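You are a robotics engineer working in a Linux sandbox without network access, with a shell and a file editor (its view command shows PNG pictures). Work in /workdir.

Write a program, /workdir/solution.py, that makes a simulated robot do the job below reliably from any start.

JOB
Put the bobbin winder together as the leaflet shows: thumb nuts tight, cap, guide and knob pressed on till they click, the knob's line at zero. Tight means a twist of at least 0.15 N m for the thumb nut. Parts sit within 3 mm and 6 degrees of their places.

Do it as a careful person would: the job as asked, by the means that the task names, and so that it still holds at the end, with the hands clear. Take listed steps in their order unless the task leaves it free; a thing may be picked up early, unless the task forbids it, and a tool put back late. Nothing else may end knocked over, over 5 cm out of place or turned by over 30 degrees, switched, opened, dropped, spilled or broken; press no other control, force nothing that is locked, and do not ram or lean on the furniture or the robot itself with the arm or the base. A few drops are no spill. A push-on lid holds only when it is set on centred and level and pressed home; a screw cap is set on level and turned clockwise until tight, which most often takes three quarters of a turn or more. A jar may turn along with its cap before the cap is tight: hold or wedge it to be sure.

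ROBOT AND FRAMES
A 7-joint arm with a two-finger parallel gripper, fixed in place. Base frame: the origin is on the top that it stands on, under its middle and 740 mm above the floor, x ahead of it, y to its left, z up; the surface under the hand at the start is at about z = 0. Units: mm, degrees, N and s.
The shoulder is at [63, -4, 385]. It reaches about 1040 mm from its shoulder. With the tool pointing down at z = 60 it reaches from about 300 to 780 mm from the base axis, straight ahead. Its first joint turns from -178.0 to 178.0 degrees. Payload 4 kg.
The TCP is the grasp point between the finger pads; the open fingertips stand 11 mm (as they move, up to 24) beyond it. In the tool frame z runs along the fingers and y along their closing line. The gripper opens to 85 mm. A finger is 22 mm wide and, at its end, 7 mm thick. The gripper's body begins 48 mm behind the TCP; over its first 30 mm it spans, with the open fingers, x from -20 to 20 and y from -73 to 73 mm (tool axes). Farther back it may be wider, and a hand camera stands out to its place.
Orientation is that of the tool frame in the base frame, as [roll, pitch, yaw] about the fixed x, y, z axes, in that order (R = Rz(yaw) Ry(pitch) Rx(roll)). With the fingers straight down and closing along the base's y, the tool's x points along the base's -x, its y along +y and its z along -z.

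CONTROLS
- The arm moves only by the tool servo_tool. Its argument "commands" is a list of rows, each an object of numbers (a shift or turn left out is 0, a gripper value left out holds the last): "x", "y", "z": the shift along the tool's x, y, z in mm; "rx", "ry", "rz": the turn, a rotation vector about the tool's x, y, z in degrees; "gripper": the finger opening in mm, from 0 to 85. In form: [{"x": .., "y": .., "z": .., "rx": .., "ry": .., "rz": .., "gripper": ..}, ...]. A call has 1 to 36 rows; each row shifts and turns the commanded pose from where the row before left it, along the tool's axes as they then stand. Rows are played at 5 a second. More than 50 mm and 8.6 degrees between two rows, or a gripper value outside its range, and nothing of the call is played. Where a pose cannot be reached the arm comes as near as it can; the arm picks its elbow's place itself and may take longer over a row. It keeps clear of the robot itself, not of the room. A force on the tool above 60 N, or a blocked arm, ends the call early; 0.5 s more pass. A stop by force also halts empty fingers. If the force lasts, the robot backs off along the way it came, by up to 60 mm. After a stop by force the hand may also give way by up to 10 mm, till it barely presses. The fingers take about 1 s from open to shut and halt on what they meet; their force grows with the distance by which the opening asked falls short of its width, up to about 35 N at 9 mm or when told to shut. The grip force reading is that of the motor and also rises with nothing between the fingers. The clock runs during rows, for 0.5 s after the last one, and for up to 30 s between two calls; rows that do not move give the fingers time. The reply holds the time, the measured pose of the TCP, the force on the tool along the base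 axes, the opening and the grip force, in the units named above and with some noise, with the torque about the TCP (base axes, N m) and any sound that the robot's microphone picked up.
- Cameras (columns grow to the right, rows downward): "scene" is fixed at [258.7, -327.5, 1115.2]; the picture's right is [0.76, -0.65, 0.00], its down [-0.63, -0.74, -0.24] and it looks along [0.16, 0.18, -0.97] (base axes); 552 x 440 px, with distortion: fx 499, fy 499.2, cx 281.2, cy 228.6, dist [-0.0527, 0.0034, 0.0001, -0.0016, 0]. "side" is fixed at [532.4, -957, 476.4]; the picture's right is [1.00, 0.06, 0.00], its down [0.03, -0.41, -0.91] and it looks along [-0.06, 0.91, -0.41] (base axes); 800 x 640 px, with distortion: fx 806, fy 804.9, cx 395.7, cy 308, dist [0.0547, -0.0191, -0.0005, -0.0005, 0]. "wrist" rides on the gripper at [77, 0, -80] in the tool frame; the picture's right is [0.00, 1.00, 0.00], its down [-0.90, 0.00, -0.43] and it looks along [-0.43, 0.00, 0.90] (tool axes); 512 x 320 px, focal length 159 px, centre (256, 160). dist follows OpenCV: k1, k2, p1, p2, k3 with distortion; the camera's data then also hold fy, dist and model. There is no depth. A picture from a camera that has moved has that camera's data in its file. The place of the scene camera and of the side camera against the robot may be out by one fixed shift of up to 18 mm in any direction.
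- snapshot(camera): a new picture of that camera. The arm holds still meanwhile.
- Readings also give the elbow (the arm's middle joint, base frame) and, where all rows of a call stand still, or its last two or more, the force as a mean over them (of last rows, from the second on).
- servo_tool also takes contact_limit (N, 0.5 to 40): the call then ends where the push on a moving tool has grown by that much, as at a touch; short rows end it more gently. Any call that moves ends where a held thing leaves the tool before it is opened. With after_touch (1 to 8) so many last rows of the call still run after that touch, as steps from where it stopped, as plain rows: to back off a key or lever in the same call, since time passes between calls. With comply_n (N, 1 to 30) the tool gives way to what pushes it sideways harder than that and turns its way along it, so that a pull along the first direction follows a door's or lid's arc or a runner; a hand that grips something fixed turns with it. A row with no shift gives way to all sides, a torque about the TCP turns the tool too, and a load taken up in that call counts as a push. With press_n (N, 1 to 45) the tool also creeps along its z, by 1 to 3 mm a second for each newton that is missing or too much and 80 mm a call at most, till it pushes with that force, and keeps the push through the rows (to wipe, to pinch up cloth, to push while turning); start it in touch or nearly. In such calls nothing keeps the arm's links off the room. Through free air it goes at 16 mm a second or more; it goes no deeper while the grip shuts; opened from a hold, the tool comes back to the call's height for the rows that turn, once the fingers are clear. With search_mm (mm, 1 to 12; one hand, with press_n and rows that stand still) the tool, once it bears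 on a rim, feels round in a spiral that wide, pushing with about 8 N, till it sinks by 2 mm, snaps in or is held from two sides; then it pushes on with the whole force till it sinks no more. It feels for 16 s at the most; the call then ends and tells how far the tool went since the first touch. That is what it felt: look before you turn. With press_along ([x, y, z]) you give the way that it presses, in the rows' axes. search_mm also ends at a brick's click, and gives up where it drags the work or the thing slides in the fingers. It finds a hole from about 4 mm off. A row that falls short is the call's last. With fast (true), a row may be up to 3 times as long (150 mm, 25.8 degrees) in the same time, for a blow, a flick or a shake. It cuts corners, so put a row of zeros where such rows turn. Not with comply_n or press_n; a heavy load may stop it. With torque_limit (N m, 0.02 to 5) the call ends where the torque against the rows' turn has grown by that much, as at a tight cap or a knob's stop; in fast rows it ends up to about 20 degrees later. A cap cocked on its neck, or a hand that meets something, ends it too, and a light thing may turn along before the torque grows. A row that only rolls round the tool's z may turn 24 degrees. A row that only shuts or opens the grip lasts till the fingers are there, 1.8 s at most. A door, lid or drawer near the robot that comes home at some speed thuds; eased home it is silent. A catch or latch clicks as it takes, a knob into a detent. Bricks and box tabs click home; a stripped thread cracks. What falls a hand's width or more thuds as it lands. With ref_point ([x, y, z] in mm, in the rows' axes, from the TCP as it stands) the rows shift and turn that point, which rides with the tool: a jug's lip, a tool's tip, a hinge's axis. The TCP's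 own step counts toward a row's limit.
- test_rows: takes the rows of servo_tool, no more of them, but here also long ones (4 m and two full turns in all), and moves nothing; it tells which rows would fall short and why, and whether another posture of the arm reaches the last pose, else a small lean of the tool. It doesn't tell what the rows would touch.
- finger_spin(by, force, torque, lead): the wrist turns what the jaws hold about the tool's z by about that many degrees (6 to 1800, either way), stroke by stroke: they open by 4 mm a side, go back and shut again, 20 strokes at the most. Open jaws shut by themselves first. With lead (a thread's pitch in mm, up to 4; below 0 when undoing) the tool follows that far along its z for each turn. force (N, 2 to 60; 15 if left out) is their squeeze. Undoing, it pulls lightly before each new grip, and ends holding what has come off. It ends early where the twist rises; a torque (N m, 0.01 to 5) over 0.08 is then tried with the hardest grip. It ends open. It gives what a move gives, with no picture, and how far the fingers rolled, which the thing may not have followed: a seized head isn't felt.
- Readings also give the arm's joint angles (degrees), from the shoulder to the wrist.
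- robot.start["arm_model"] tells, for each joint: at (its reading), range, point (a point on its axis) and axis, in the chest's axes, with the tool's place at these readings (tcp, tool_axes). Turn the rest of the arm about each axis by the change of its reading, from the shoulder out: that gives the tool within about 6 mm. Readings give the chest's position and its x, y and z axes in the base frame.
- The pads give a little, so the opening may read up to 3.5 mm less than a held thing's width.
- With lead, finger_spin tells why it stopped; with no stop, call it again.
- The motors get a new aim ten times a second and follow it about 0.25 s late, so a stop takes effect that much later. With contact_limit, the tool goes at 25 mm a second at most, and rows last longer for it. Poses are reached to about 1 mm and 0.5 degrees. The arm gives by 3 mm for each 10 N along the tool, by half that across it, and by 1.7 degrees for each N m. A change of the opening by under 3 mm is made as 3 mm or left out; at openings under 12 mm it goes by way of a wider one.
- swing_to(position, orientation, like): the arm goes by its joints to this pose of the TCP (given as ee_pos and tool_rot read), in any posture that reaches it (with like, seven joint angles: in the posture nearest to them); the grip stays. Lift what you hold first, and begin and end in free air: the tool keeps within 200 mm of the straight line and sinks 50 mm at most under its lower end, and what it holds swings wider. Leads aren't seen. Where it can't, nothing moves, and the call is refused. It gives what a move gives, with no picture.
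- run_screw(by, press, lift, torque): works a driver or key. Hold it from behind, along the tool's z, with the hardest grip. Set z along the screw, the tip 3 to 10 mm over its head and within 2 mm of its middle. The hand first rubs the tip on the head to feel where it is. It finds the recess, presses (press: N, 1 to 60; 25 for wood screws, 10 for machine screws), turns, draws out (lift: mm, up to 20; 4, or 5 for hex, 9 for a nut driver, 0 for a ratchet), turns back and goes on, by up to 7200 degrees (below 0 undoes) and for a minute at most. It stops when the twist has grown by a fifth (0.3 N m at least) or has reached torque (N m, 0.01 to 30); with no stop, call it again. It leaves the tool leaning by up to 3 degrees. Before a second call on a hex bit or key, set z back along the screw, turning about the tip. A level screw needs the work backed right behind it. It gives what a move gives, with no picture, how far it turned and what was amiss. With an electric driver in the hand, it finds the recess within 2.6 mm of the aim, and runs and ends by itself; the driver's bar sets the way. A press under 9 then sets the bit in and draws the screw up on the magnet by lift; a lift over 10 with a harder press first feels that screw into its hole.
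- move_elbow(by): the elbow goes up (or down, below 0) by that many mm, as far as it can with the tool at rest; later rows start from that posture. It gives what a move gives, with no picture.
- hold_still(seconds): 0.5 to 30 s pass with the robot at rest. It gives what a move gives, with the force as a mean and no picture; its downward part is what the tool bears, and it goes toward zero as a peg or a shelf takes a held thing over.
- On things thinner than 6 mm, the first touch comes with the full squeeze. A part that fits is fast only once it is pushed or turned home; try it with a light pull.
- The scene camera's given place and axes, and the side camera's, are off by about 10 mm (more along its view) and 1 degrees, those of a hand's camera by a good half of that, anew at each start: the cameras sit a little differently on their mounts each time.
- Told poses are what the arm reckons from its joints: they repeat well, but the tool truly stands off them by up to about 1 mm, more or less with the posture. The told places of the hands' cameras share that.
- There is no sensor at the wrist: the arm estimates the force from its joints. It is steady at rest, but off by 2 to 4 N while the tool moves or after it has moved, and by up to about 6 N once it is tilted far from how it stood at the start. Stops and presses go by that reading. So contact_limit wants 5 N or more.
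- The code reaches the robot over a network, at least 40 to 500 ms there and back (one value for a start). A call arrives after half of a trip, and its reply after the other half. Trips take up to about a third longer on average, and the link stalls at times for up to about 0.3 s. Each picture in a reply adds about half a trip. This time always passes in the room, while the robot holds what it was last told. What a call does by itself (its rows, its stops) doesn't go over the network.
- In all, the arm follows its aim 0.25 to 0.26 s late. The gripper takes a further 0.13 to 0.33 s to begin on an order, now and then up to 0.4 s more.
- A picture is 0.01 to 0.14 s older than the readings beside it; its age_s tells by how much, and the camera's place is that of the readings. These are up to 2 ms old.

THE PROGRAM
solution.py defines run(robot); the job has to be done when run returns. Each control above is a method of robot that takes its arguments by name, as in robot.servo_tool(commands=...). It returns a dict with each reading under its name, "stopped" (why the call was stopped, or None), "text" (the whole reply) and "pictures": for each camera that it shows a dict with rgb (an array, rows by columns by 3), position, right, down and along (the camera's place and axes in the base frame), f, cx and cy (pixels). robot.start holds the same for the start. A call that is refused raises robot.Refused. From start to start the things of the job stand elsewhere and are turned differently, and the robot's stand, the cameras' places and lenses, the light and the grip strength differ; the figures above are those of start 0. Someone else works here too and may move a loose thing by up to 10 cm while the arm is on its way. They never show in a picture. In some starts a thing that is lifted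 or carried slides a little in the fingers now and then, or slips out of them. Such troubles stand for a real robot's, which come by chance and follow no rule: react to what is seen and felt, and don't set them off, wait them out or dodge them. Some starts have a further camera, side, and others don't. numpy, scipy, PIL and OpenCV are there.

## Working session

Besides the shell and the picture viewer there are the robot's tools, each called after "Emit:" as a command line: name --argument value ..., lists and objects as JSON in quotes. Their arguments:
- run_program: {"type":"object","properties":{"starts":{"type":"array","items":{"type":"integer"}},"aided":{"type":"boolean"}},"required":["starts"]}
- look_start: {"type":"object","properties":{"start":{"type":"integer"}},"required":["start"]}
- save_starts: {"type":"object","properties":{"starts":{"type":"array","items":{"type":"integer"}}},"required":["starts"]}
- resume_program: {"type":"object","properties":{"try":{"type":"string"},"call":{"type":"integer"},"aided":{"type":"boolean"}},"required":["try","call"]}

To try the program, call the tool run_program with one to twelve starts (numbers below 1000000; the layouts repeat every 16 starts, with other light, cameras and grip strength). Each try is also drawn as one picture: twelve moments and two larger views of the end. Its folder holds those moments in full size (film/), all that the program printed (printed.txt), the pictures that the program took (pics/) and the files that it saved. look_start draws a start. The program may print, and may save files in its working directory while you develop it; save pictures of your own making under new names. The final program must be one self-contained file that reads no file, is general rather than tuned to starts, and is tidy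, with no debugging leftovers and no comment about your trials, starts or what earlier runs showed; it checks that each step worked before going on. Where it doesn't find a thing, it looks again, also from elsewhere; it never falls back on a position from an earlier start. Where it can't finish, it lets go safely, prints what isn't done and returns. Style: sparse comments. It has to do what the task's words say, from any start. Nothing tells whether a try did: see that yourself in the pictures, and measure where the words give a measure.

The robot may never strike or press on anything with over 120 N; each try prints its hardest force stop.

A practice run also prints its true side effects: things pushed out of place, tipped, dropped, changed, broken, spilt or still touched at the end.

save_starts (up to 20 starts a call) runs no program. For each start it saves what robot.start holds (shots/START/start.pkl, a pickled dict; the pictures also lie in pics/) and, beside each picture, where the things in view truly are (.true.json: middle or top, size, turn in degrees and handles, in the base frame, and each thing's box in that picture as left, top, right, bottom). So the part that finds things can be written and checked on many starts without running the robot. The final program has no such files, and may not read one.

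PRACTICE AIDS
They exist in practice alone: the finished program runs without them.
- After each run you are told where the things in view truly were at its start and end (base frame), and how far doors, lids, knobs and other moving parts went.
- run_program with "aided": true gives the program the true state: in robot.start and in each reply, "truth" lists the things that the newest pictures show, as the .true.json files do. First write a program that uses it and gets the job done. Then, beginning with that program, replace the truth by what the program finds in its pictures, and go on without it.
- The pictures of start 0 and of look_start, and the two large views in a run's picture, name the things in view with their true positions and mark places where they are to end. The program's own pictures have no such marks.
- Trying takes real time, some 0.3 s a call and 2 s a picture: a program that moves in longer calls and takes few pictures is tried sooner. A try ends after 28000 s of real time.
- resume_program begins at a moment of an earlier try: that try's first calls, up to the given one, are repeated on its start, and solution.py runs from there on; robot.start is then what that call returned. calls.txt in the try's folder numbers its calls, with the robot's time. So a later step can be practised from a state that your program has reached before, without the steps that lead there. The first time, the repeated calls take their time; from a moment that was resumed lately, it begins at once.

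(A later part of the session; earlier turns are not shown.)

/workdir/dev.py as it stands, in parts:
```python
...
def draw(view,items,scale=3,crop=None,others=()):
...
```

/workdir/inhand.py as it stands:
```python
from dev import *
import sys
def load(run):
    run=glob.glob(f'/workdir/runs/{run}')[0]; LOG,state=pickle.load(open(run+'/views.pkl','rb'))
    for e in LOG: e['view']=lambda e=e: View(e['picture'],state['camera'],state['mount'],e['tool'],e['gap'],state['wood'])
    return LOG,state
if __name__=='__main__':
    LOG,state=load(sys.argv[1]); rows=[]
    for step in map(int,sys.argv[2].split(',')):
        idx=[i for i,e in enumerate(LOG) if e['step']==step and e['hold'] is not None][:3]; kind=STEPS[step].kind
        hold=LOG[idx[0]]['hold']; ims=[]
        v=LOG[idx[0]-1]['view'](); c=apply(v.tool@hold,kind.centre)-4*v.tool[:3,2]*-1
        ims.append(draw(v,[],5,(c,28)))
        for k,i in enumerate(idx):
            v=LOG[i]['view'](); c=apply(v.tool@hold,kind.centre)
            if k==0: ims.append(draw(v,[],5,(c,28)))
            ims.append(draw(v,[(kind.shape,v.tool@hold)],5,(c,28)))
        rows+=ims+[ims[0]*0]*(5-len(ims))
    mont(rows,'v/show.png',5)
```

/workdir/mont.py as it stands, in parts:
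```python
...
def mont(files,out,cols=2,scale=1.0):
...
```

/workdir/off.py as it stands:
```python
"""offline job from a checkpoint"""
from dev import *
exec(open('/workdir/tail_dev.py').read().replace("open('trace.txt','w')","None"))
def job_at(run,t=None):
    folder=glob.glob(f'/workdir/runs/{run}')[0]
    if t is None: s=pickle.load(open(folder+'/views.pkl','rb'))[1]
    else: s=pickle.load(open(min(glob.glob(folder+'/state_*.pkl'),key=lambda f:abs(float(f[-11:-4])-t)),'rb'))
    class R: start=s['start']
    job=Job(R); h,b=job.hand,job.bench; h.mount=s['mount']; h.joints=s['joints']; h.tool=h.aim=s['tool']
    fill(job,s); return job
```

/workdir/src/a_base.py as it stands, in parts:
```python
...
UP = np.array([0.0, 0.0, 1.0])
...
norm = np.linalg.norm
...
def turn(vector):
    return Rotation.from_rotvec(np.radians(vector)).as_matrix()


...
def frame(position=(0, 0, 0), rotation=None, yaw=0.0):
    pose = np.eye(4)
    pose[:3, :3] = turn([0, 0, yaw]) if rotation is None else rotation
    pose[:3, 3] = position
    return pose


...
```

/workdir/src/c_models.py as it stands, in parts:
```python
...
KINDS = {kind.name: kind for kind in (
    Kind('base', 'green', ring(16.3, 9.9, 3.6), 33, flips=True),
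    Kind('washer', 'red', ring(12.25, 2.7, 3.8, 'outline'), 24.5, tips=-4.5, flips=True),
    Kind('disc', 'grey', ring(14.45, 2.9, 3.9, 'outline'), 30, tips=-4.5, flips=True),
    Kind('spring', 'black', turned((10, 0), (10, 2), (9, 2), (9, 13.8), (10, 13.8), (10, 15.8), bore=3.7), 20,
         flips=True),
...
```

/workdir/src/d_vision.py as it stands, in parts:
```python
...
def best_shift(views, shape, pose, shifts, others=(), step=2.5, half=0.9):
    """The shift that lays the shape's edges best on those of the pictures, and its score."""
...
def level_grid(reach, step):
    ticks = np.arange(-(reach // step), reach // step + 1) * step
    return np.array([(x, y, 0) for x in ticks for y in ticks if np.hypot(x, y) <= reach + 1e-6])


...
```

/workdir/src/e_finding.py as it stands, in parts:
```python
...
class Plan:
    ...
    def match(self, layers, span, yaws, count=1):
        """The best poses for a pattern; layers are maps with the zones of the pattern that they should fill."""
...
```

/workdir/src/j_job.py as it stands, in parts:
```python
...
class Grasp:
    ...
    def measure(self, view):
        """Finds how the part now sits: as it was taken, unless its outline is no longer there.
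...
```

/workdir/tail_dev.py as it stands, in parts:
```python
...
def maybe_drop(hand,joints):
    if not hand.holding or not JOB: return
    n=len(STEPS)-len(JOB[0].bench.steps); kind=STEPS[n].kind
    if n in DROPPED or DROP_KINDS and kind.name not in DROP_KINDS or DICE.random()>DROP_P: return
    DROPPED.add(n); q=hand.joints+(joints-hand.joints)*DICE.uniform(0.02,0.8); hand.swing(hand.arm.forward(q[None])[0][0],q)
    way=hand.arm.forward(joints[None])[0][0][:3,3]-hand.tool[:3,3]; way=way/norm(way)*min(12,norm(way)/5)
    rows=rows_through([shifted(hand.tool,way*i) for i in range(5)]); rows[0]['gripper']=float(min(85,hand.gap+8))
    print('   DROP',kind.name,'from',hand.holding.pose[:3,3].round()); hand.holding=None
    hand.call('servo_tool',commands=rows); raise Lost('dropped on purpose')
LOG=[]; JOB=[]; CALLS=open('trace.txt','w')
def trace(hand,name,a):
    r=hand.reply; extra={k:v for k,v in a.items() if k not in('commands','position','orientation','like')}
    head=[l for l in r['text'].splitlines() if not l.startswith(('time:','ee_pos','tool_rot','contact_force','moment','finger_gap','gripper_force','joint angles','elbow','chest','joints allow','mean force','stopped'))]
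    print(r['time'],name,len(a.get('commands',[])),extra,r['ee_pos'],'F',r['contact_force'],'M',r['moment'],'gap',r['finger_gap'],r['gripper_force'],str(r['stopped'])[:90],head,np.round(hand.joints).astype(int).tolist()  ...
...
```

Emit:
run_program --starts '[5,6,7,10,11,12,9,15]' --aided true

```text
start 5: the program ran to its end; ended at 4482 s after 1512 calls; force stops 0; side effects: none; picture: runs/017_start5/film.png
truly, at the start (base frame, mm): winder housing middle [486.0, -62.0, 58.0], turned 124.0 degrees; tension base middle [426.0, 157.0, 5.0], turned 66.0 degrees; felt washer middle [269.0, 282.0, 26.0], turned -44.0 degrees; tension disc middle [226.0, 323.0, 26.0], turned -44.0 degrees; tension disc middle [313.0, 240.0, 26.0], turned -44.0 degrees; felt washer middle [356.0, 199.0, 26.0], turned -44.0 degrees; tension spring middle [383.0, 279.0, 8.0], turned 18.0 degrees; stop lever middle [509.0, -380.0, 5.0], turned 86.0 degrees; drive collar middle [599.0, 19.0, 5.0], turned -77.0 degrees; empty bobbin middle [374.0, -335.0, 6.0], turned -115.0 degrees; felt pad middle [323.0, 96.0, 5.0], turned 55.0 degrees; cone holder middle [232.0, 219.0, 21.0], turned -173.0 degrees; quilting thread cone middle [26.0, 325.0, 50.0], turned 19.0 degrees; square mast middle [190.0, 358.0, 89.0], turned -44.0 degrees; eyelet bar middle [727.0, -200.0, 14.0], turned 109.0 degrees; thumb nut middle [178.0, 74.0, 7.0], turned -49.0 degrees
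truly, at the end (base frame, mm): winder housing middle [486.0, -63.0, 58.0], turned 124.0 degrees; tension base middle [511.0, -35.0, 59.0], turned 29.0 degrees; felt washer middle [511.0, -36.0, 74.0], turned 112.0 degrees; tension disc middle [511.0, -36.0, 71.0], turned 172.0 degrees; tension disc middle [511.0, -36.0, 68.0], turned -120.0 degrees; felt washer middle [511.0, -35.0, 65.0], turned -102.0 degrees; tension spring middle [510.0, -36.0, 83.0], turned -131.0 degrees; stop lever middle [418.0, 12.0, 69.0], turned 31.0 degrees; drive collar middle [465.0, 37.0, 59.0], turned -58.0 degrees; empty bobbin middle [465.0, 37.0, 70.0], turned -69.0 degrees; felt pad middle [510.0, -157.0, 59.0], turned 19.0 degrees; cone holder middle [511.0, -157.0, 84.0], turned 115.0 degrees; quilting thread cone middle [510.0, -157.0, 113.0], turned -8.0 degrees; square mast middle [360.0, 419.0, 75.0], turned -94.0 degrees; eyelet bar middle [727.0, -200.0, 14.0], turned 109.0 degrees; thumb nut middle [511.0, -36.0, 98.0], turned 77.0 degrees
END nut it does not go home
solution.py:199: RuntimeWarning: invalid value encountered in sqrt
  return np.sqrt(57.1 ** 2 - (gap / 2 - 4.9) ** 2) - 32.2
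END mast it was not found
left 0 cpu 294

start 6: the program ran to its end; ended at 2759 s after 1429 calls; force stops 0; side effects: none; picture: runs/017_start6/film.png
truly, at the start (base frame, mm): winder housing middle [613.0, -87.0, 58.0], turned 127.0 degrees; tension base middle [324.0, 316.0, 5.0], turned -138.0 degrees; felt washer middle [286.0, 258.0, 26.0], turned -45.0 degrees; tension disc middle [244.0, 301.0, 26.0], turned -45.0 degrees; tension disc middle [329.0, 216.0, 26.0], turned -45.0 degrees; felt washer middle [371.0, 173.0, 26.0], turned -45.0 degrees; tension spring middle [137.0, 257.0, 8.0], turned -86.0 degrees; stop lever middle [423.0, -332.0, 5.0], turned -80.0 degrees; drive collar middle [536.0, 91.0, 5.0], turned -37.0 degrees; empty bobbin middle [440.0, -270.0, 6.0], turned -113.0 degrees; felt pad middle [372.0, 68.0, 5.0], turned -143.0 degrees; cone holder middle [203.0, 5.0, 21.0], turned -163.0 degrees; quilting thread cone middle [63.0, 284.0, 50.0], turned 76.0 degrees; square mast middle [208.0, 336.0, 89.0], turned -45.0 degrees; eyelet bar middle [699.0, -437.0, 14.0], turned -121.0 degrees; thumb nut middle [290.0, 22.0, 7.0], turned 59.0 degrees
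truly, at the end (base frame, mm): winder housing middle [613.0, -87.0, 58.0], turned 127.0 degrees; tension base middle [637.0, -59.0, 59.0], turned -53.0 degrees; felt washer middle [286.0, 258.0, 26.0], turned -45.0 degrees; tension disc middle [562.0, -32.0, 56.0], turned -73.0 degrees; tension disc middle [637.0, -59.0, 69.0], turned -104.0 degrees; felt washer middle [638.0, -59.0, 66.0], turned -85.0 degrees; tension spring middle [129.0, 265.0, 8.0], turned -111.0 degrees; stop lever middle [541.0, -17.0, 69.0], turned 37.0 degrees; drive collar middle [587.0, 10.0, 59.0], turned 157.0 degrees; empty bobbin middle [588.0, 11.0, 70.0], turned -92.0 degrees; felt pad middle [642.0, -181.0, 59.0], turned -125.0 degrees; cone holder middle [642.0, -180.0, 84.0], turned 105.0 degrees; quilting thread cone middle [643.0, -180.0, 113.0], turned 172.0 degrees; square mast middle [604.0, -128.0, 129.0], turned -143.0 degrees; eyelet bar middle [604.0, -128.0, 198.0], turned 126.0 degrees; thumb nut middle [524.0, -29.0, 81.0], turned 24.0 degrees
END disc it does not go home
END knob it does not go home
solution.py:199: RuntimeWarning: invalid value encountered in sqrt
  return np.sqrt(57.1 ** 2 - (gap / 2 - 4.9) ** 2) - 32.2
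left 0 cpu 131

start 7: the program ran to its end; ended at 1656 s after 892 calls; force stops 0; side effects: none; picture: runs/017_start7/film.png
truly, at the start (base frame, mm): winder housing middle [444.0, 320.0, 58.0], turned -92.0 degrees; tension base middle [558.0, 326.0, 5.0], turned -63.0 degrees; felt washer middle [764.0, 120.0, 26.0], turned -177.0 degrees; tension disc middle [823.0, 123.0, 26.0], turned -177.0 degrees; tension disc middle [704.0, 117.0, 26.0], turned -177.0 degrees; felt washer middle [644.0, 114.0, 26.0], turned -177.0 degrees; tension spring middle [687.0, 25.0, 8.0], turned -47.0 degrees; stop lever middle [2.0, 260.0, 5.0], turned 180.0 degrees; drive collar middle [322.0, 245.0, 5.0], turned 95.0 degrees; empty bobbin middle [283.0, 379.0, 6.0], turned -76.0 degrees; felt pad middle [506.0, 75.0, 5.0], turned -88.0 degrees; cone holder middle [821.0, 328.0, 21.0], turned -102.0 degrees; quilting thread cone middle [608.0, 226.0, 50.0], turned 15.0 degrees; square mast middle [873.0, 126.0, 89.0], turned -177.0 degrees; eyelet bar middle [233.0, 145.0, 14.0], turned -135.0 degrees; thumb nut middle [679.0, 265.0, 7.0], turned 179.0 degrees
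truly, at the end (base frame, mm): winder housing middle [444.0, 320.0, 58.0], turned -92.0 degrees; tension base middle [408.0, 313.0, 59.0], turned -141.0 degrees; felt washer middle [379.0, 314.0, 56.0], turned 79.0 degrees; tension disc middle [408.0, 313.0, 71.0], turned -109.0 degrees; tension disc middle [408.0, 313.0, 68.0], turned -49.0 degrees; felt washer middle [408.0, 314.0, 65.0], turned -136.0 degrees; tension spring middle [687.0, 25.0, 8.0], turned -47.0 degrees; stop lever middle [456.0, 219.0, 69.0], turned 178.0 degrees; drive collar middle [402.0, 227.0, 59.0], turned 106.0 degrees; empty bobbin middle [402.0, 227.0, 70.0], turned -94.0 degrees; felt pad middle [479.0, 411.0, 59.0], turned -48.0 degrees; cone holder middle [480.0, 410.0, 84.0], turned -62.0 degrees; quilting thread cone middle [480.0, 411.0, 113.0], turned 91.0 degrees; square mast middle [476.0, 346.0, 129.0], turned -92.0 degrees; eyelet bar middle [424.0, 112.0, 11.0], turned 22.0 degrees; thumb nut middle [679.0, 265.0, 7.0], turned 179.0 degrees
END washer it does not go home
END bar it does not go home
left 0 cpu 53

start 10: the program ran to its end; ended at 2247 s after 1210 calls; force stops 0; side effects: none; picture: runs/017_start10/film.png
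truly, at the start (base frame, mm): winder housing middle [268.0, -164.0, 58.0], turned -92.0 degrees; tension base middle [131.0, -251.0, 5.0], turned -113.0 degrees; felt washer middle [430.0, 203.0, 26.0], turned -84.0 degrees; tension disc middle [424.0, 262.0, 26.0], turned -84.0 degrees; tension disc middle [435.0, 143.0, 26.0], turned -84.0 degrees; felt washer middle [441.0, 83.0, 26.0], turned -84.0 degrees; tension spring middle [132.0, -58.0, 8.0], turned -53.0 degrees; stop lever middle [87.0, -174.0, 5.0], turned 76.0 degrees; drive collar middle [425.0, -30.0, 5.0], turned -62.0 degrees; empty bobbin middle [273.0, -399.0, 6.0], turned -135.0 degrees; felt pad middle [225.0, 64.0, 5.0], turned 148.0 degrees; cone holder middle [351.0, 18.0, 21.0], turned -178.0 degrees; quilting thread cone middle [222.0, 242.0, 50.0], turned -74.0 degrees; square mast middle [419.0, 312.0, 89.0], turned -84.0 degrees; eyelet bar middle [404.0, -200.0, 14.0], turned -80.0 degrees; thumb nut middle [348.0, 254.0, 7.0], turned 94.0 degrees
truly, at the end (base frame, mm): winder housing middle [268.0, -164.0, 58.0], turned -92.0 degrees; tension base middle [232.0, -171.0, 59.0], turned -56.0 degrees; felt washer middle [232.0, -170.0, 74.0], turned -160.0 degrees; tension disc middle [232.0, -170.0, 68.0], turned -89.0 degrees; tension disc middle [232.0, -170.0, 71.0], turned -89.0 degrees; felt washer middle [232.0, -170.0, 65.0], turned -138.0 degrees; tension spring middle [232.0, -170.0, 84.0], turned 156.0 degrees; stop lever middle [280.0, -265.0, 69.0], turned 177.0 degrees; drive collar middle [226.0, -256.0, 59.0], turned -96.0 degrees; empty bobbin middle [226.0, -256.0, 70.0], turned -137.0 degrees; felt pad middle [304.0, -74.0, 59.0], turned 118.0 degrees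; cone holder middle [304.0, -73.0, 84.0], turned 165.0 degrees; quilting thread cone middle [303.0, -73.0, 113.0], turned -152.0 degrees; square mast middle [487.0, 84.0, 6.0], turned -174.0 degrees; eyelet bar middle [404.0, -200.0, 14.0], turned -80.0 degrees; thumb nut middle [300.0, -265.0, 81.0], turned -154.0 degrees
solution.py:199: RuntimeWarning: invalid value encountered in sqrt
  return np.sqrt(57.1 ** 2 - (gap / 2 - 4.9) ** 2) - 32.2
END mast it does not go home
left 0 cpu 127

start 11: the program ran to its end; ended at 4459 s after 1182 calls; force stops 0; side effects: none; picture: runs/017_start11/film.png
truly, at the start (base frame, mm): winder housing middle [451.0, 55.0, 58.0], turned -59.0 degrees; tension base middle [268.0, 140.0, 5.0], turned 76.0 degrees; felt washer middle [232.0, 299.0, 26.0], turned -48.0 degrees; tension disc middle [192.0, 344.0, 26.0], turned -48.0 degrees; tension disc middle [272.0, 254.0, 26.0], turned -48.0 degrees; felt washer middle [312.0, 210.0, 26.0], turned -48.0 degrees; tension spring middle [10.0, 436.0, 8.0], turned 128.0 degrees; stop lever middle [336.0, -148.0, 5.0], turned -175.0 degrees; drive collar middle [571.0, -245.0, 5.0], turned 3.0 degrees; empty bobbin middle [413.0, -206.0, 6.0], turned 35.0 degrees; felt pad middle [166.0, -85.0, 5.0], turned 150.0 degrees; cone holder middle [297.0, 344.0, 21.0], turned -139.0 degrees; quilting thread cone middle [7.0, 269.0, 50.0], turned -23.0 degrees; square mast middle [159.0, 381.0, 89.0], turned -48.0 degrees; eyelet bar middle [710.0, -42.0, 14.0], turned -12.0 degrees; thumb nut middle [158.0, 222.0, 7.0], turned -20.0 degrees
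truly, at the end (base frame, mm): winder housing middle [452.0, 55.0, 58.0], turned -58.0 degrees; tension base middle [425.0, 30.0, 59.0], turned 46.0 degrees; felt washer middle [425.0, 30.0, 74.0], turned 0.0 degrees; tension disc middle [425.0, 30.0, 68.0], turned -44.0 degrees; tension disc middle [425.0, 30.0, 71.0], turned -30.0 degrees; felt washer middle [424.0, 30.0, 65.0], turned 76.0 degrees; tension spring middle [425.0, 30.0, 84.0], turned -128.0 degrees; stop lever middle [518.0, -22.0, 69.0], turned -148.0 degrees; drive collar middle [469.0, -44.0, 59.0], turned -176.0 degrees; empty bobbin middle [469.0, -44.0, 70.0], turned 53.0 degrees; felt pad middle [431.0, 151.0, 59.0], turned 2.0 degrees; cone holder middle [431.0, 150.0, 84.0], turned -168.0 degrees; quilting thread cone middle [431.0, 150.0, 113.0], turned -52.0 degrees; square mast middle [494.0, 146.0, 6.0], turned 26.0 degrees; eyelet bar middle [710.0, -42.0, 14.0], turned -12.0 degrees; thumb nut middle [425.0, 30.0, 99.0], turned -118.0 degrees
END nut it does not go home
solution.py:199: RuntimeWarning: invalid value encountered in sqrt
  return np.sqrt(57.1 ** 2 - (gap / 2 - 4.9) ** 2) - 32.2
END mast it does not go home
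left 0 cpu 67

start 12: the program ran to its end; ended at 3988 s after 2128 calls; force stops 0; side effects: none; picture: runs/017_start12/film.png
truly, at the start (base frame, mm): winder housing middle [438.0, -64.0, 58.0], turned 71.0 degrees; tension base middle [446.0, 364.0, 5.0], turned -159.0 degrees; felt washer middle [251.0, 294.0, 26.0], turned -45.0 degrees; tension disc middle [208.0, 336.0, 26.0], turned -45.0 degrees; tension disc middle [293.0, 251.0, 26.0], turned -45.0 degrees; felt washer middle [336.0, 209.0, 26.0], turned -45.0 degrees; tension spring middle [188.0, 195.0, 8.0], turned -97.0 degrees; stop lever middle [626.0, -135.0, 5.0], turned -99.0 degrees; drive collar middle [585.0, -382.0, 5.0], turned 91.0 degrees; empty bobbin middle [324.0, -259.0, 6.0], turned 9.0 degrees; felt pad middle [240.0, 54.0, 5.0], turned -41.0 degrees; cone holder middle [83.0, 379.0, 21.0], turned 146.0 degrees; quilting thread cone middle [278.0, 478.0, 50.0], turned -75.0 degrees; square mast middle [173.0, 371.0, 89.0], turned -45.0 degrees; eyelet bar middle [724.0, -211.0, 14.0], turned -9.0 degrees; thumb nut middle [130.0, 297.0, 7.0], turned 25.0 degrees
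truly, at the end (base frame, mm): winder housing middle [438.0, -64.0, 58.0], turned 71.0 degrees; tension base middle [474.0, -68.0, 59.0], turned 160.0 degrees; felt washer middle [475.0, -69.0, 74.0], turned -110.0 degrees; tension disc middle [474.0, -69.0, 71.0], turned -50.0 degrees; tension disc middle [473.0, -69.0, 68.0], turned -95.0 degrees; felt washer middle [474.0, -69.0, 65.0], turned -80.0 degrees; tension spring middle [423.0, 398.0, 9.0], turned -177.0 degrees; stop lever middle [456.0, 36.0, 69.0], turned -20.0 degrees; drive collar middle [504.0, 12.0, 59.0], turned 11.0 degrees; empty bobbin middle [504.0, 12.0, 70.0], turned 49.0 degrees; felt pad middle [378.0, -142.0, 115.0], turned -121.0 degrees; cone holder middle [83.0, 379.0, 21.0], turned 146.0 degrees; quilting thread cone middle [278.0, 478.0, 50.0], turned -75.0 degrees; square mast middle [607.0, 371.0, 6.0], turned 65.0 degrees; eyelet bar middle [724.0, -211.0, 14.0], turned -9.0 degrees; thumb nut middle [400.0, 397.0, 7.0], turned -72.0 degrees
END spring there is no place to set it down
END nut no free way there
END knob it does not go home
END pad it does not go home
solution.py:199: RuntimeWarning: invalid value encountered in sqrt
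  return np.sqrt(57.1 ** 2 - (gap / 2 - 4.9) ** 2) - 32.2
END mast it does not go home
left 0 cpu 616

start 9: the program ran to its end; ended at 2898 s after 1281 calls; force stops 0; side effects: none; picture: runs/017_start9/film.png
truly, at the start (base frame, mm): winder housing middle [414.0, -39.0, 58.0], turned -45.0 degrees; tension base middle [513.0, 45.0, 5.0], turned 130.0 degrees; felt washer middle [289.0, 266.0, 26.0], turned -46.0 degrees; tension disc middle [247.0, 309.0, 26.0], turned -46.0 degrees; tension disc middle [331.0, 223.0, 26.0], turned -46.0 degrees; felt washer middle [373.0, 180.0, 26.0], turned -46.0 degrees; tension spring middle [224.0, -106.0, 8.0], turned 36.0 degrees; stop lever middle [308.0, -172.0, 5.0], turned 160.0 degrees; drive collar middle [603.0, -50.0, 5.0], turned 133.0 degrees; empty bobbin middle [499.0, -198.0, 6.0], turned -128.0 degrees; felt pad middle [397.0, 302.0, 5.0], turned 148.0 degrees; cone holder middle [286.0, 114.0, 21.0], turned -157.0 degrees; quilting thread cone middle [173.0, 255.0, 50.0], turned -21.0 degrees; square mast middle [213.0, 345.0, 89.0], turned -46.0 degrees; eyelet bar middle [769.0, -310.0, 14.0], turned 66.0 degrees; thumb nut middle [201.0, -47.0, 7.0], turned -170.0 degrees
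truly, at the end (base frame, mm): winder housing middle [414.0, -39.0, 58.0], turned -45.0 degrees; tension base middle [394.0, -69.0, 59.0], turned 116.0 degrees; felt washer middle [394.0, -71.0, 65.0], turned -104.0 degrees; tension disc middle [394.0, -70.0, 71.0], turned -57.0 degrees; tension disc middle [394.0, -70.0, 68.0], turned -105.0 degrees; felt washer middle [436.0, 77.0, 2.0], turned 158.0 degrees; tension spring middle [223.0, -100.0, 8.0], turned 39.0 degrees; stop lever middle [496.0, -98.0, 69.0], turned -135.0 degrees; drive collar middle [455.0, -132.0, 84.0], turned -97.0 degrees; empty bobbin middle [499.0, -198.0, 6.0], turned -128.0 degrees; felt pad middle [406.0, 147.0, 12.0], turned -156.0 degrees; cone holder middle [286.0, 114.0, 21.0], turned -157.0 degrees; quilting thread cone middle [173.0, 255.0, 50.0], turned -21.0 degrees; square mast middle [417.0, 3.0, 129.0], turned 45.0 degrees; eyelet bar middle [440.0, -349.0, 11.0], turned -69.0 degrees; thumb nut middle [201.0, -47.0, 7.0], turned -170.0 degrees
END washer it does not go home
END collar it does not go home
END pad it does not go home
END bar it does not go home
left 0 cpu 125

start 15: the program ran to its end; ended at 2596 s after 1125 calls; force stops 1, the hardest at 60 N; side effects: none; picture: runs/017_start15/film.png
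truly, at the start (base frame, mm): winder housing middle [156.0, -243.0, 58.0], turned -178.0 degrees; tension base middle [340.0, -305.0, 5.0], turned 85.0 degrees; felt washer middle [368.0, 62.0, 26.0], turned -89.0 degrees; tension disc middle [368.0, 122.0, 26.0], turned -89.0 degrees; tension disc middle [369.0, 2.0, 26.0], turned -89.0 degrees; felt washer middle [370.0, -58.0, 26.0], turned -89.0 degrees; tension spring middle [466.0, -38.0, 8.0], turned 87.0 degrees; stop lever middle [382.0, -455.0, 5.0], turned 59.0 degrees; drive collar middle [216.0, -409.0, 5.0], turned 28.0 degrees; empty bobbin middle [40.0, -479.0, 6.0], turned 52.0 degrees; felt pad middle [360.0, -200.0, 5.0], turned 115.0 degrees; cone holder middle [219.0, -103.0, 21.0], turned -27.0 degrees; quilting thread cone middle [277.0, 130.0, 50.0], turned -93.0 degrees; square mast middle [367.0, 172.0, 89.0], turned -89.0 degrees; eyelet bar middle [401.0, -663.0, 14.0], turned -18.0 degrees; thumb nut middle [285.0, -49.0, 7.0], turned 88.0 degrees
truly, at the end (base frame, mm): winder housing middle [156.0, -244.0, 58.0], turned -178.0 degrees; tension base middle [147.0, -208.0, 59.0], turned 58.0 degrees; felt washer middle [146.0, -208.0, 66.0], turned -177.0 degrees; tension disc middle [146.0, -208.0, 69.0], turned -117.0 degrees; tension disc middle [200.0, -203.0, 56.0], turned -141.0 degrees; felt washer middle [343.0, -104.0, 2.0], turned -35.0 degrees; tension spring middle [466.0, -38.0, 8.0], turned 87.0 degrees; stop lever middle [57.0, -264.0, 69.0], turned 93.0 degrees; drive collar middle [80.0, -259.0, 59.0], turned 19.0 degrees; empty bobbin middle [40.0, -479.0, 6.0], turned 52.0 degrees; felt pad middle [249.0, -272.0, 59.0], turned 55.0 degrees; cone holder middle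 [249.0, -272.0, 84.0], turned -70.0 degrees; quilting thread cone middle [249.0, -273.0, 113.0], turned -106.0 degrees; square mast middle [184.0, -275.0, 129.0], turned -178.0 degrees; eyelet bar middle [184.0, -275.0, 198.0], turned 3.0 degrees; thumb nut middle [46.0, -380.0, 7.0], turned -101.0 degrees
END disc it does not go home
END collar it does not go home
left 0 cpu 154
```

```bash
cd /workdir && cat > dg.py <<'EOF'
"""dg.py RUN [fail|drop] [maxlines]: digest of the steps with drops or failures"""
import sys,re,glob
mode=sys.argv[2] if len(sys.argv)>2 else 'fail'; most=int(sys.argv[3]) if len(sys.argv)>3 else 14
for f in sorted(glob.glob(f'/workdir/runs/{sys.argv[1]}/log.txt')):
    groups=[[]]; name=None
    for l in open(f).read().splitlines():
        m=re.match(r'([a-z]+) t \d',l)
        if m and m[1]!=name: groups.append([]); name=m[1]
        groups[-1].append(l)
        if l.startswith('END'): groups.append([]); name=None
    for g in groups:
        bad=any(l.startswith(('END','Traceback')) for l in g); drop=any('DROP' in l or 'TROUBLE' in l for l in g)
        if mode=='sum':
            if drop or bad: print(f.split('/')[-2][4:],'FAIL' if bad else 'ok  ',[l for l in g if l[0]!=' '][0].split()[0],[re.sub(r' +',' ',l.split(' t ')[1].split(' tilt')[0]).replace('.0','').replace('.','')+'S'*('stage' in l) for l in g if re.match(r'[a-z]+ t \d',l)][1:4])
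        elif bad if mode=='fail' else drop and not bad:
            g=[re.sub(r' +',' ',l).replace("'",'').replace('.0 ',' ')[:130] for l in g if not re.match(r'\s+(track|new|gone|measure(?!.*SLID)|refused)',l)]
            i=next((i for i,l in enumerate(g) if 'DROP' in l or 'TROUBLE' in l),0)
            print('==',f.split('/')[-2],g[0][:20]); print('\n'.join([l for l in g[i:] if 'on purpose' not in l][:most]))
EOF
python dg.py '017*' sum
```

```text
start10 ok   disc ['3208 rack [423 264 25] lean 0', '5298 pin [ 233 -170 70] lean 0', '752 nothing [455 127 14] lean 0']
start10 ok   washer ['8427 nothing [454 211 14] lean 0']
start10 ok   spring ['933 nothing [132 -58 8] lean 0', '9455 nothing [132 -58 8] lean 0', '10464 nothing [ 295 -113 62] lean 0']
start10 ok   bobbin ['1401 nothing [ 243 -335 6] lean 0']
start10 ok   knob ['18517 nothing [325 364 8] lean 0', '19001 nothing [270 390 8] lean 0']
start10 FAIL mast ['21469 nothing [497 84 6] lean 90S', '21677 nothing [496 86 6] lean 90S', '2193 nothing [494 84 5] lean 90S']
start11 ok   washer ['2967 nothing [407 101 55] lean 0']
start11 ok   disc ['3898 rack [191 343 25] lean 0', '4801 nothing [468 22 55] lean 0', '4983 nothing [468 22 55] lean 0']
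start11 ok   spring ['6861 nothing [130 544 8] lean 0']
start11 ok   nut ['7663 nothing [158 222 9] lean 0', '8048 pin [424 29 106] lean 1']
start11 ok   collar ['10426 nothing [ 540 -166 5] lean 0']
start11 ok   lever ['12001 nothing [ 368 -146 5] lean 0']
start11 FAIL nut ['12727 nothing [565 -76 9] lean 0', '1317 pin [533 -13 81] lean 0', '17002 pin [532 -12 80] lean 0']
start11 ok   guide ['39688 nothing [ 481 -241 7] lean 90']
start11 ok   knob ['40634 nothing [ 57 427 8] lean 0']
start11 ok   pad ['41681 nothing [507 173 4] lean 0']
start11 FAIL mast ['43692 nothing [503 163 6] lean 90S', '43888 nothing [504 161 6] lean 90S', '44051 nothing [499 161 6] lean 90S']
start12 FAIL spring ['4283 nothing [495 107 10] lean 90S', '4788 nothing [420 391 10] lean 90S', '5278 nothing [420 390 10] lean 90S']
start12 FAIL nut ['8419 nothing [147 294 9] lean 0']
start12 ok   guide ['10597 nothing [ 578 -255 7] lean 90']
start12 FAIL knob ['12191 nothing [312 27 8] lean 0', '12304 nothing [313 26 10] lean 180S', '12555 nothing [313 31 14] lean 90S']
start12 FAIL pad ['21903 nothing [ 278 -221 4] lean 0', '25029 nothing [ 213 -177 27] lean 90S', '27172 nothing [ 280 -220 4] lean 0']
start12 FAIL mast ['35079 nothing [418 314 6] lean 90S', '38093 nothing [456 87 6] lean 90']
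start15 ok   washer ['3261 nothing [ 339 -127 1] lean 0', '3568 rack [367 62 25] lean 0']
start15 FAIL disc ['5111 nothing [ 195 -204 55] lean 0', '5387 rack [366 122 25] lean 0', '5933 nothing [ 196 -205 55] lean 0']
start15 FAIL collar ['778 nothing [468 -31 14] lean 90S', '7919 nothing [470 -36 5] lean 0', '8055 nothing [475 -35 14] lean 90S']
start15 ok   lever ['1244 nothing [ 346 -113 5] lean 0', '13304 nothing [ 344 -111 38] lean 80S', '13651 nothing [ 340 -114 38] lean 80S']
start15 ok   nut ['17708 nothing [ 379 -528 9] lean 0', '18228 pin [ 57 -285 91] lean 5']
start15 ok   guide ['20746 nothing [ 179 -474 7] lean 90']
start15 ok   pad ['22766 nothing [ 326 -255 4] lean 0']
start5 ok   base ['2316 pin [511 -36 58] lean 0']
start5 FAIL nut ['5095 nothing [404 172 9] lean 0', '5428 pin [512 -36 97] lean 0', '8843 pin [512 -36 98] lean 0']
start5 ok   bobbin ['23219 nothing [ 499 -258 6] lean 0']
start5 ok   guide ['30903 nothing [ 390 -328 7] lean 90', '3127 nothing [ 452 -478 7] lean 90S', '3160 nothing [ 360 -360 7] lean 90']
start5 ok   knob ['32954 nothing [330 370 10] lean 180S', '33302 nothing [360 355 10] lean 180S', '3372 nothing [324 309 8] lean 0']
start5 ok   pad ['34635 nothing [349 104 4] lean 0']
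start5 FAIL mast ['36372 nothing [389 338 6] lean 90S']
start6 ok   base ['2249 nothing [352 298 5] lean 0']
start6 FAIL disc ['3792 rack [243 301 25] lean 0', '4406 pin [637 -59 69] lean 0', '6688 pin [637 -59 70] lean 0']
start6 ok   nut ['13894 nothing [290 23 9] lean 0', '1427 pin [525 -29 89] lean 0', '14368 nothing [ 713 -306 9] lean 0S']
start6 ok   guide ['1847 nothing [ 557 -340 7] lean 90']
start6 FAIL knob ['19489 nothing [139 261 8] lean 0', '1981 nothing [136 261 8] lean 0', '19895 nothing [136 261 8] lean 0']
start6 ok   pad ['21341 nothing [382 67 4] lean 0', '21649 nothing [458 45 4] lean 0', '22558 nothing [ 359 -359 4] lean 0']
start6 ok   mast ['24843 nothing [589 75 6] lean 90S', '25706 nothing [ 326 -346 6] lean 90']
start6 ok   bar ['26801 nothing [ 449 -269 13] lean 0', '27158 nothing [ 449 -270 13] lean 0']
start7 ok   washer ['2293 nothing [577 200 1] lean 0']
start7 FAIL washer ['4521 nothing [379 315 55] lean 0', '4801 nothing [379 315 55] lean 0', '5006 nothing [375 315 55] lean 0']
start7 ok   guide ['10554 nothing [ 58 488 7] lean 90']
start7 ok   holder ['13137 nothing [613 416 12] lean 94S', '13698 nothing [241 417 12] lean 94']
start7 FAIL bar ['15522 nothing [423 114 13] lean 0', '15673 nothing [426 115 13] lean 0', '1587 nothing [421 114 13] lean 0']
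start9 ok   washer ['2901 rack [288 265 25] lean 0']
start9 ok   disc ['3886 rack [246 308 25] lean 0', '13332 pin [394 -70 71] lean 14']
start9 FAIL washer ['13864 nothing [425 82 1] lean 0', '14245 nothing [433 83 1] lean 0', '14448 nothing [433 83 1] lean 0']
start9 FAIL collar ['15501 nothing [ 220 -105 4] lean 0', '15568 nothing [ 226 -109 14] lean 90S', '15719 nothing [ 219 -107 5] lean 0']
start9 ok   guide ['21243 nothing [ 532 -381 7] lean 90S', '21377 nothing [ 533 -381 7] lean 90S', '21593 nothing [ 533 -382 7] lean 90S']
start9 FAIL pad []
start9 FAIL bar ['25764 nothing [ 428 -353 13] lean 180S', '25881 nothing [ 434 -351 13] lean 0', '25981 nothing [ 440 -352 13] lean 0']
```

```bash
cd /workdir && python dg.py '017_start5' fail 16; python dg.py '017_start11' fail 16; python dg.py '017_start7' fail 14
```

```text
== 017_start5 nut t 465.7 nothing 
 DROP nut from [342. 147. 74.]
 seek nut {upright: (0.83, [404.0, 172.0, 9.0]), inverted: (0.65, [404.0, 174.0, 5.0]), lying: (0.57, [404.0, 171.0, 12.0])}
nut t 509.5 nothing [404. 172. 9.] lean 0 tilt -10 cost 0.2 
 review {nut: 0.7, holder: 0.38} [405.9 174.4 8.4]
 near 0.47 [ 0.2 -0.1 -0.8] -1 T[-2.3 -0.1 -0.7] tilt 180/0
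 enter 0 -6 off [-1.7 -0.9] F [1.2, 0.6, 2.9]
 on pin 0.62 [-0.3 -0.4 -3.7] | 0.64 [-0.3 -0.4 -2. ] 14 False T[-1.3 -0. -2.3] tilt 180/0
 inspect 0.62 [-0.3 -0.4 -3.7] 0
nut t 542.8 pin [512. -36. 97.] lean 0 tilt 0 cost 0 
 review {nut: 0.8} [512. -35.6 97.2]
 near 0.77 [-0.2 -0. -0.6] 88 T[-0.9 -0.1 -3.1] tilt 180/0
 spun None [511.9 -36. 115.6] [fingers rolled: 900.0]
 spun None [510.9 -35.8 116.4] [fingers rolled: 790.0]
 spun None [510.7 -35.7 118.5] [fingers rolled: 710.0]
 spun None [510.5 -35.7 119.9] [fingers rolled: 720.0]
 spun None [511.5 -36. 122.1] [fingers rolled: 720.0]
== 017_start5 mast t 3604.2 rack [
 DROP mast from [341. 279. 135.]
 seek mast {lying: (0.84, [389.0, 338.0, 6.0])}
mast t 3637.2 nothing [389. 338. 6.] lean 90 tilt 40 cost 0.5 stage
 review {mast: 0.75} [389.2 339.4 5.5]
 near 0.7 [-0.3 0. -0.9] 4.6 T[ 0.6 0.2 -1.3] tilt 90/90
 seek mast {lying: (0.02, [358.0, 427.0, 6.0])}
 on pin 0.14 [ 0.1 -0.2 0.7] | 0.2 [0.6 0.5 0.1] 7 False 
 seek mast {lying: (0.25, [417.0, 31.0, 60.0])}
 review {mast: 0.0} [190. 357.9 88.5]
 seek mast {lying: (0.06, [395.0, 197.0, 18.0])}
 TROUBLE 3889 it was not found
 on pin 0.22 [0.1 0.2 0.3] | 0.22 [-0.1 1.4 -0.3] 1 False 
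 seek mast {lying: (0.28, [427.0, 37.0, 60.0])}
 review {mast: 0.0} [190.8 358.1 88.5]
 seek mast {lying: (0.07, [228.0, 282.0, 18.0])}
 TROUBLE 4085.1 it was not found
== 017_start11 nut t 1239.3 nothing
 DROP nut from [562. -69. 147.]
 seek nut {upright: (0.57, [565.0, -76.0, 9.0]), inverted: (0.42, [569.0, -72.0, 5.0]), lying: (0.38, [569.0, -75.0, 12.0])}
nut t 1272.7 nothing [565. -76. 9.] lean 0 tilt 0 cost 0 
 review {nut: 0.81, holder: 0.37} [567.2 -76.7 8.4]
 near 0.52 [-0.1 -0.1 -0.2] -0.3 
 measure 0.49 [0.9 0.4 0.7 0. ] | 0.74 [-0. 0.3 1.6 3.9] SLID 
 enter 0 BLOCKED -2.2 off [-0.7 -0.9] F [-0.2, 1.4, -0.2]
 felt -14.8 off [1. 0.5] stopped in row 5: it sank and bears again, or is held from two sides; the commanded pose is now the measu
 on pin 0.72 [ 0.7 0.1 -2.4] | 0.66 [ 0.2 0.4 -0.8] 8 False 
 inspect 0.72 [ 0.7 0.1 -2.4] 0
nut t 1317 pin [533. -13. 81.] lean 0 tilt 0 cost 0 
 review {nut: 0.65} [532.2 -13. 80.4]
 near 0.68 [ 0.2 -0. -0.5] 71.3 
 spun None [533. -12.5 98.7] [fingers rolled: 840.0]
 spun None [534.2 -12.9 99.1] [fingers rolled: 720.0]
 spun None [532.7 -11.4 99.8] [fingers rolled: 720.0]
== 017_start11 mast t 4321.5 rack [
 DROP mast from [493. 102. 152.]
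 seek mast {lying: (0.46, [505.0, 156.0, 6.0])}
mast t 4369.2 nothing [503. 163. 6.] lean 90 tilt 27 cost 3.5 stage
 review {mast: 0.69} [504.4 161.1 5.7]
 near 0.66 [-1. 0.8 -1.3] 4.4 T[-9.1 0.7 -7.7] tilt 90/90
 TROUBLE 4384.1 the part is not between the fingers
mast t 4388.8 nothing [504. 161. 6.] lean 90 tilt 27 cost 6.7 stage
 review {mast: 0.63} [498.6 161.2 5.6]
 near 0.7 [-0.6 -0.3 -1.2] 4.4 T[-9.2 0.5 -7.7] tilt 90/90
 TROUBLE 4400.5 the part is not between the fingers
mast t 4405.1 nothing [499. 161. 6.] lean 90 tilt 33 cost 8.4 stage
 review {mast: 0.57} [494.1 160.9 5.7]
 near 0.59 [-0.7 0.7 -0.7] 5.1 T[-10.7 -0.2 -10.2] tilt 90/90
 TROUBLE 4417.6 the part is not between the fingers
mast t 4422.1 nothing [494. 161. 6.] lean 90 tilt 5 cost 4.1 stage
 review {mast: 0.15} [491.4 159.3 5.7]
== 017_start7 washer t 361.9 rack 
 DROP washer from [408. 314. 191.]
 on pin 0.25 [-0.1 -0.4 1. ] | 0.25 [-0.1 0.1 2.9] 15 False T[-0.4 0.5 10.4] tilt 0/0
 seek washer {upright: (0.87, [379.0, 315.0, 55.0])}
 seek washer {upright: (0.82, [379.0, 315.0, 55.0])}
washer t 452.1 nothing [379. 315. 55.] lean 0 tilt 0 cost 0.2 
 review {washer: 0.85} [379.2 314.8 55.4]
 near 0.96 [ 0. -0.1 0. ] 54 T[-0.2 -0.3 -0.6] tilt 180/0
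 TROUBLE 475.1 the part is not between the fingers
washer t 480.1 nothing [379. 315. 55.] lean 0 tilt 0 cost 0.2 
 review {washer: 0.31} [374.5 314.8 55.4]
 near 0.26 [-0.3 0.1 -0.2] 53.8 T[-4.7 -8.9 -0.8] tilt 180/0
 TROUBLE 496.9 the part has moved
washer t 500.6 nothing [375. 315. 55.] lean 0 tilt 40 cost 1.4 
 review {washer: 0.33} [379.2 315.6 55.4]
== 017_start7 bar t 1516.1 nothing
 DROP bar from [283. 190. 129.]
 seek bar {upright: (0.52, [422.0, 114.0, 13.0]), inverted: (0.42, [422.0, 114.0, 13.0]), lying: (0.03, [425.0, 121.0, 71.0])}
bar t 1552.2 nothing [423. 114. 13.] lean 0 tilt -10 cost 0.2 
 review {bar: 0.24} [425.6 115.3 13.3]
 near 0.15 [-0. -0.1 -0.1] -0.1 T[-3.2 1.9 2.8] tilt 90/0
 TROUBLE 1563.6 the part has moved
bar t 1567.3 nothing [426. 115. 13.] lean 0 tilt 10 cost 0.4 
 review {bar: 0.28} [421. 114.2 13.2]
 near 0.16 [-0.1 0.1 -0.4] -0.5 T[-1.3 -3. 1.6] tilt 90/0
 TROUBLE 1583.3 the part has moved
bar t 1587 nothing [421. 114. 13.] lean 0 tilt 10 cost 1.9 
 review {bar: 0.21} [423.7 114.8 13.1]
bar t 1604.6 nothing [427. 106. 13.] lean 0 tilt -20 cost 1.9 
 review {bar: 0.33} [422. 101.4 13.1]
```

```bash
cd /workdir && cat > t30.py <<'EOF'
from off import *
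from inhand import load
LOG,state=load('017_start5'); job=job_at('017_start5',465); JOB.append(job)
k=KINDS['nut']; ims=[]; ims2=[]
E=[e for e in LOG if 495<e['time']<530]
for e in E:
    v=e['view'](); T=[t for t in e['truth'] or [] if t['name']=='thumb nut' and 'centre' in t and norm(np.subtract(t['centre'],[404,173,7]))<150]
    if not T: continue
    print(e['time'],T[0]['centre'],T[0]['tilt'],T[0].get('size'))
    c=np.array(T[0]['centre']); pose=frame(c+7*UP,turn([180,0,0]))
    pose=best_shift([v],k.shape,pose,level_grid(3,.5))[0]
    ims.append(draw(v,[],6,(c,24))); ims2.append(draw(v,[(k.shape,pose)],6,(c,24)))
n=min(6,len(ims)); mont(ims[:n]+ims2[:n],'v/a.png',n)
EOF
OMP_NUM_THREADS=1 timeout 500 python t30.py
```

```text
506.9 [404.0, 175.0, 7.0] 180 [25.0, 25.0, 14.0]
509.5 [404.0, 175.0, 7.0] 180 [25.0, 25.0, 14.0]
515.9 [404.0, 175.0, 7.0] 180 [25.0, 25.0, 14.0]
521.0 [404.0, 175.0, 7.0] 180 [25.0, 25.0, 14.0]
527.7 [416.0, 172.0, 86.0] 180 [25.0, 25.0, 14.0]
```

View /workdir/v/a.png

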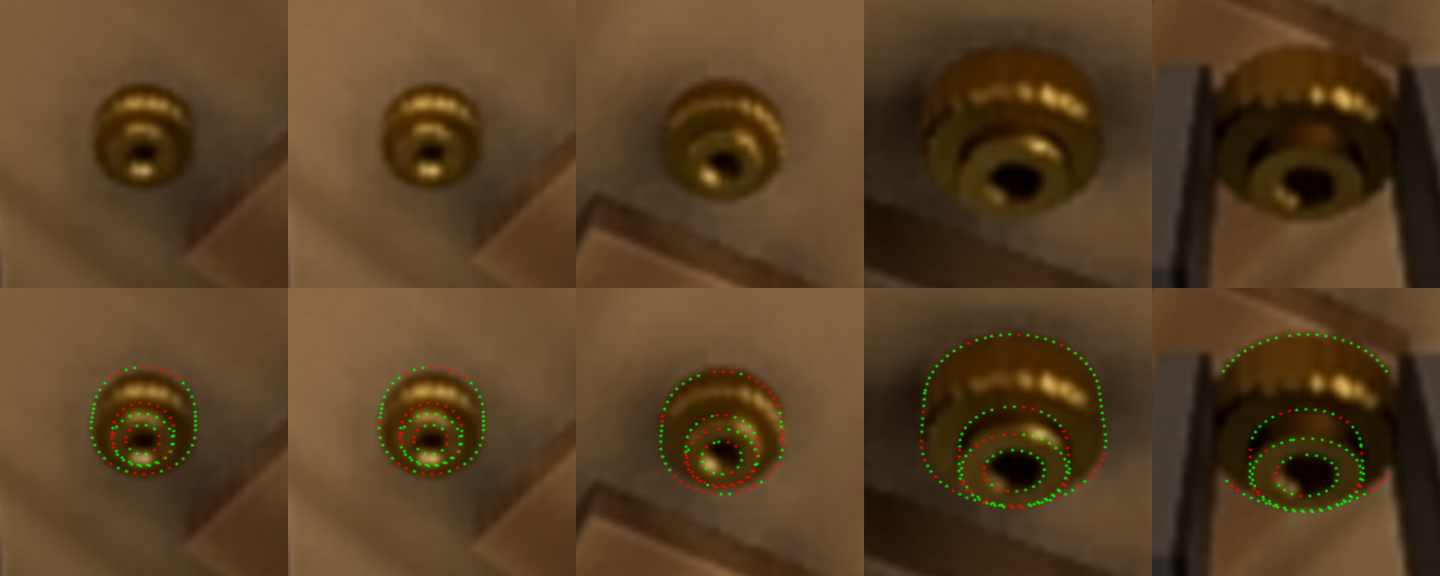

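```bash
cd /workdir && cat > tc.sh <<'EOF'
#!/bin/bash
# tc.sh RUN t0 t1
awk -v a=$2 -v b=$3 '$1>=a && $1<=b' /workdir/runs/$1/trace.txt | grep -v hold_still | sed "s/M \[[^]]*\]//; s/servo_tool//; s/'contact_limit'/cl/; s/; the commanded pose[^[]*//; s/the force on the tool changed by as much as was asked/FORCE/; s/None \[\]//; s/'press_along': \[[^]]*\]//; s/stopped in //" | cut -c1-${4:-140}
EOF
chmod +x tc.sh; ./tc.sh 017_start7 460 480; echo; ./tc.sh 017_start9 1395 1424; python dg.py 017_start9 fail 9 | head -12; echo; ./tc.sh 017_start11 4375 4388; grep -B3 -A3 "60 N\|above 60\|too hard" runs/017_start15/trace.txt | cut -c1-200 | head -12
```

```text
465.6 swing_to 0 {} [379.3, 315.1, 154.0] F [0.2, 2.1, 2.5]  gap 39.6 0.1  [45, 38, 0, 105, -1, 37, -44]
470.7  16 {cl: 8} [379.4, 314.7, 82.1] F [1.1, 1.8, 2.6]  gap 39.6 0.2  
473.2  3 {cl: 8} [379.6, 315.0, 78.5] F [1.0, 2.0, 2.8]  gap 39.6 0.2  
475.1  1 {} [379.4, 315.3, 81.1] F [-0.3, 2.1, 6.1]  gap 0.0 31.3  
477.2  1 {} [379.3, 314.9, 81.1] F [0.5, 2.2, 0.8]  gap 40.0 0.0  
479.0  5 {} [378.5, 314.3, 151.3] F [0.3, 0.9, 1.2]  gap 40.0 0.1  

1396.9 swing_to 0 {} [443.2, 100.3, 167.1] F [0.3, -1.0, -2.8]  gap 40.2 0.0  [40, 45, 30, 97, -12, 60, -141]
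1398.5 swing_to 0 {} [442.6, 100.4, 97.3] F [-1.1, -0.5, -0.4]  gap 40.2 0.1  [40, 53, 30, 98, -19, 53, -137]
1404.6  16 {cl: 8} [427.4, 80.1, 30.3] F [-0.4, -0.1, -0.6]  gap 40.2 0.0  
1408.0  3 {cl: 8} [426.7, 80.0, 26.7] F [0.3, -1.0, -1.4]  gap 40.2 0.0  
1409.7  1 {} [426.6, 80.1, 26.8] F [0.7, -0.5, -0.7]  gap 24.2 38.5  
1410.9  2 {cl: 15} [426.8, 79.5, 31.6] F [-0.5, -0.6, -1.9]  gap 24.2 38.9  
1413.0  6 {} [444.6, 97.6, 103.0] F [-0.9, -2.3, -1.6]  gap 24.2 38.7  
1416.4  1 {} [444.8, 97.6, 102.5] F [-0.9, -2.4, -1.3]  gap 60.5 0.0  
== 017_start9 washer t 1365.5 noth
 TROUBLE 1381.2 the part is not between the fingers
washer t 1386.4 nothing [425. 82. 1.] lean 0 tilt 20 cost 0.5 
 review {washer: 0.93, lever: 0.09} [426.7 79.5 1.3]
 near 0.77 [-0.1 0. -0.2] -0.3 
 TROUBLE 1414.4 the part slipped out of the fingers
 seek washer {upright: (0.93, [433.0, 83.0, 1.0])}
washer t 1424.5 nothing [433. 83. 1.] lean 0 tilt 20 cost 0.5 
 review {washer: 0.91, lever: 0.26} [432.7 83. 1.3]
 near 0.86 [-0.1 -0. -0.1] -0.2 T[ 0.1 -0.4 -0.9] tilt 0/0
== 017_start9 collar t 1508.6 noth
 DROP collar from [ 454. -132. 139.]

4379.5  15 {cl: 8} [518.6, 155.3, 36.8] F [-0.5, -2.0, 1.6]  gap 36.7 0.0  
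4382.3  4 {cl: 8} [515.9, 157.9, 33.1] F [-1.1, -1.5, 1.4]  gap 36.7 0.1  
4384.1  1 {} [517.3, 158.6, 35.8] F [-2.0, -0.1, 3.8]  gap 0.0 28.3  
4386.0  1 {} [517.3, 158.5, 35.9] F [-2.2, -0.8, -1.2]  gap 36.7 0.1  
4387.6  5 {} [551.6, 126.9, 90.7] F [-2.9, 1.2, -1.7]  gap 36.7 0.1  
338.3 hold_still 0 {'seconds': 0.5} [340.5, -127.4, 31.1] F [2.3, -1.2, 1.7] M [0.1, 0.34, 0.1] gap 39.3 0.1 None [] 
340.7 servo_tool 3 {'contact_limit': 8} [339.1, -127.1, 27.0] F [1.7, 0.7, 1.4] M [-0.13, 0.28, 0.05] gap 39.3 0.1 None [] 
342.5 servo_tool 1 {} [339.3, -127.4, 28.7] F [2.2, 0.4, 3.1] M [-0.16, 0.39, 0.0] gap 21.2 41.8 None [] 
343.9 servo_tool 1 {'contact_limit': 15} [339.0, -126.8, 31.2] F [2.5, -2.6, 0.6] M [0.35, 0.49, -0.02] gap 0.0 31.8 stopped in row 1: the force on the tool passed its limit at 60 N (the readings are 
345.9 servo_tool 5 {} [361.3, -140.5, 102.6] F [3.4, -0.1, 0.2] M [0.04, 0.5, 0.05] gap 0.0 31.8 None ['stops so far: 1, the hardest at 60 N'] 
347.9 servo_tool 1 {} [361.5, -140.7, 102.1] F [2.9, -0.6, 0.2] M [0.11, 0.46, -0.01] gap 60.1 0.2 None ['stops so far: 1, the hardest at 60 N'] 
350.9 hold_still 0 {'seconds': 2} [361.6, -140.7, 102.1] F [2.8, -0.7, 0.2] M [0.13, 0.46, -0.02] gap 60.1 0.1 None ['stops so far: 1, the hardest at 60 N'] 
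352.4 hold_still 0 {'seconds': 0.5} [361.5, -140.7, 102.1] F [3.0, -0.6, 0.2] M [0.11, 0.47, -0.01] gap 60.1 0.1 None ['stops so far: 1, the hardest at 60 N'] 
354.9 hold_still 0 {'seconds': 0.5} [361.6, -140.7, 102.1] F [3.0, -0.6, 0.1] M [0.11, 0.48, -0.01] gap 60.1 0.1 None ['stops so far: 1, the hardest at 60 N'] 
356.8 hold_still 0 {'seconds': 0.5} [361.6, -140.7, 102.1] F [2.9, -0.6, 0.2] M [0.11, 0.48, -0.01] gap 60.1 0.1 None ['stops so far: 1, the hardest at 60 N'] 
359.3 servo_tool 1 {} [361.5, -140.7, 102.1] F [2.8, -0.6, 0.2] M [0.1, 0.46, -0.01] gap 40.0 0.0 None ['stops so far: 1, the hardest at 60 N'] 
362.2 swing_to 0 {} [395.9, 70.8, 116.8] F [4.4, -2.5, 0.4] M [0.31, 0.6, -0.02] gap 40.0 0.1 None ['stops so far: 1, the hardest at 60 N'] [12, 45, -1, 106, 2, 49, 1]
```

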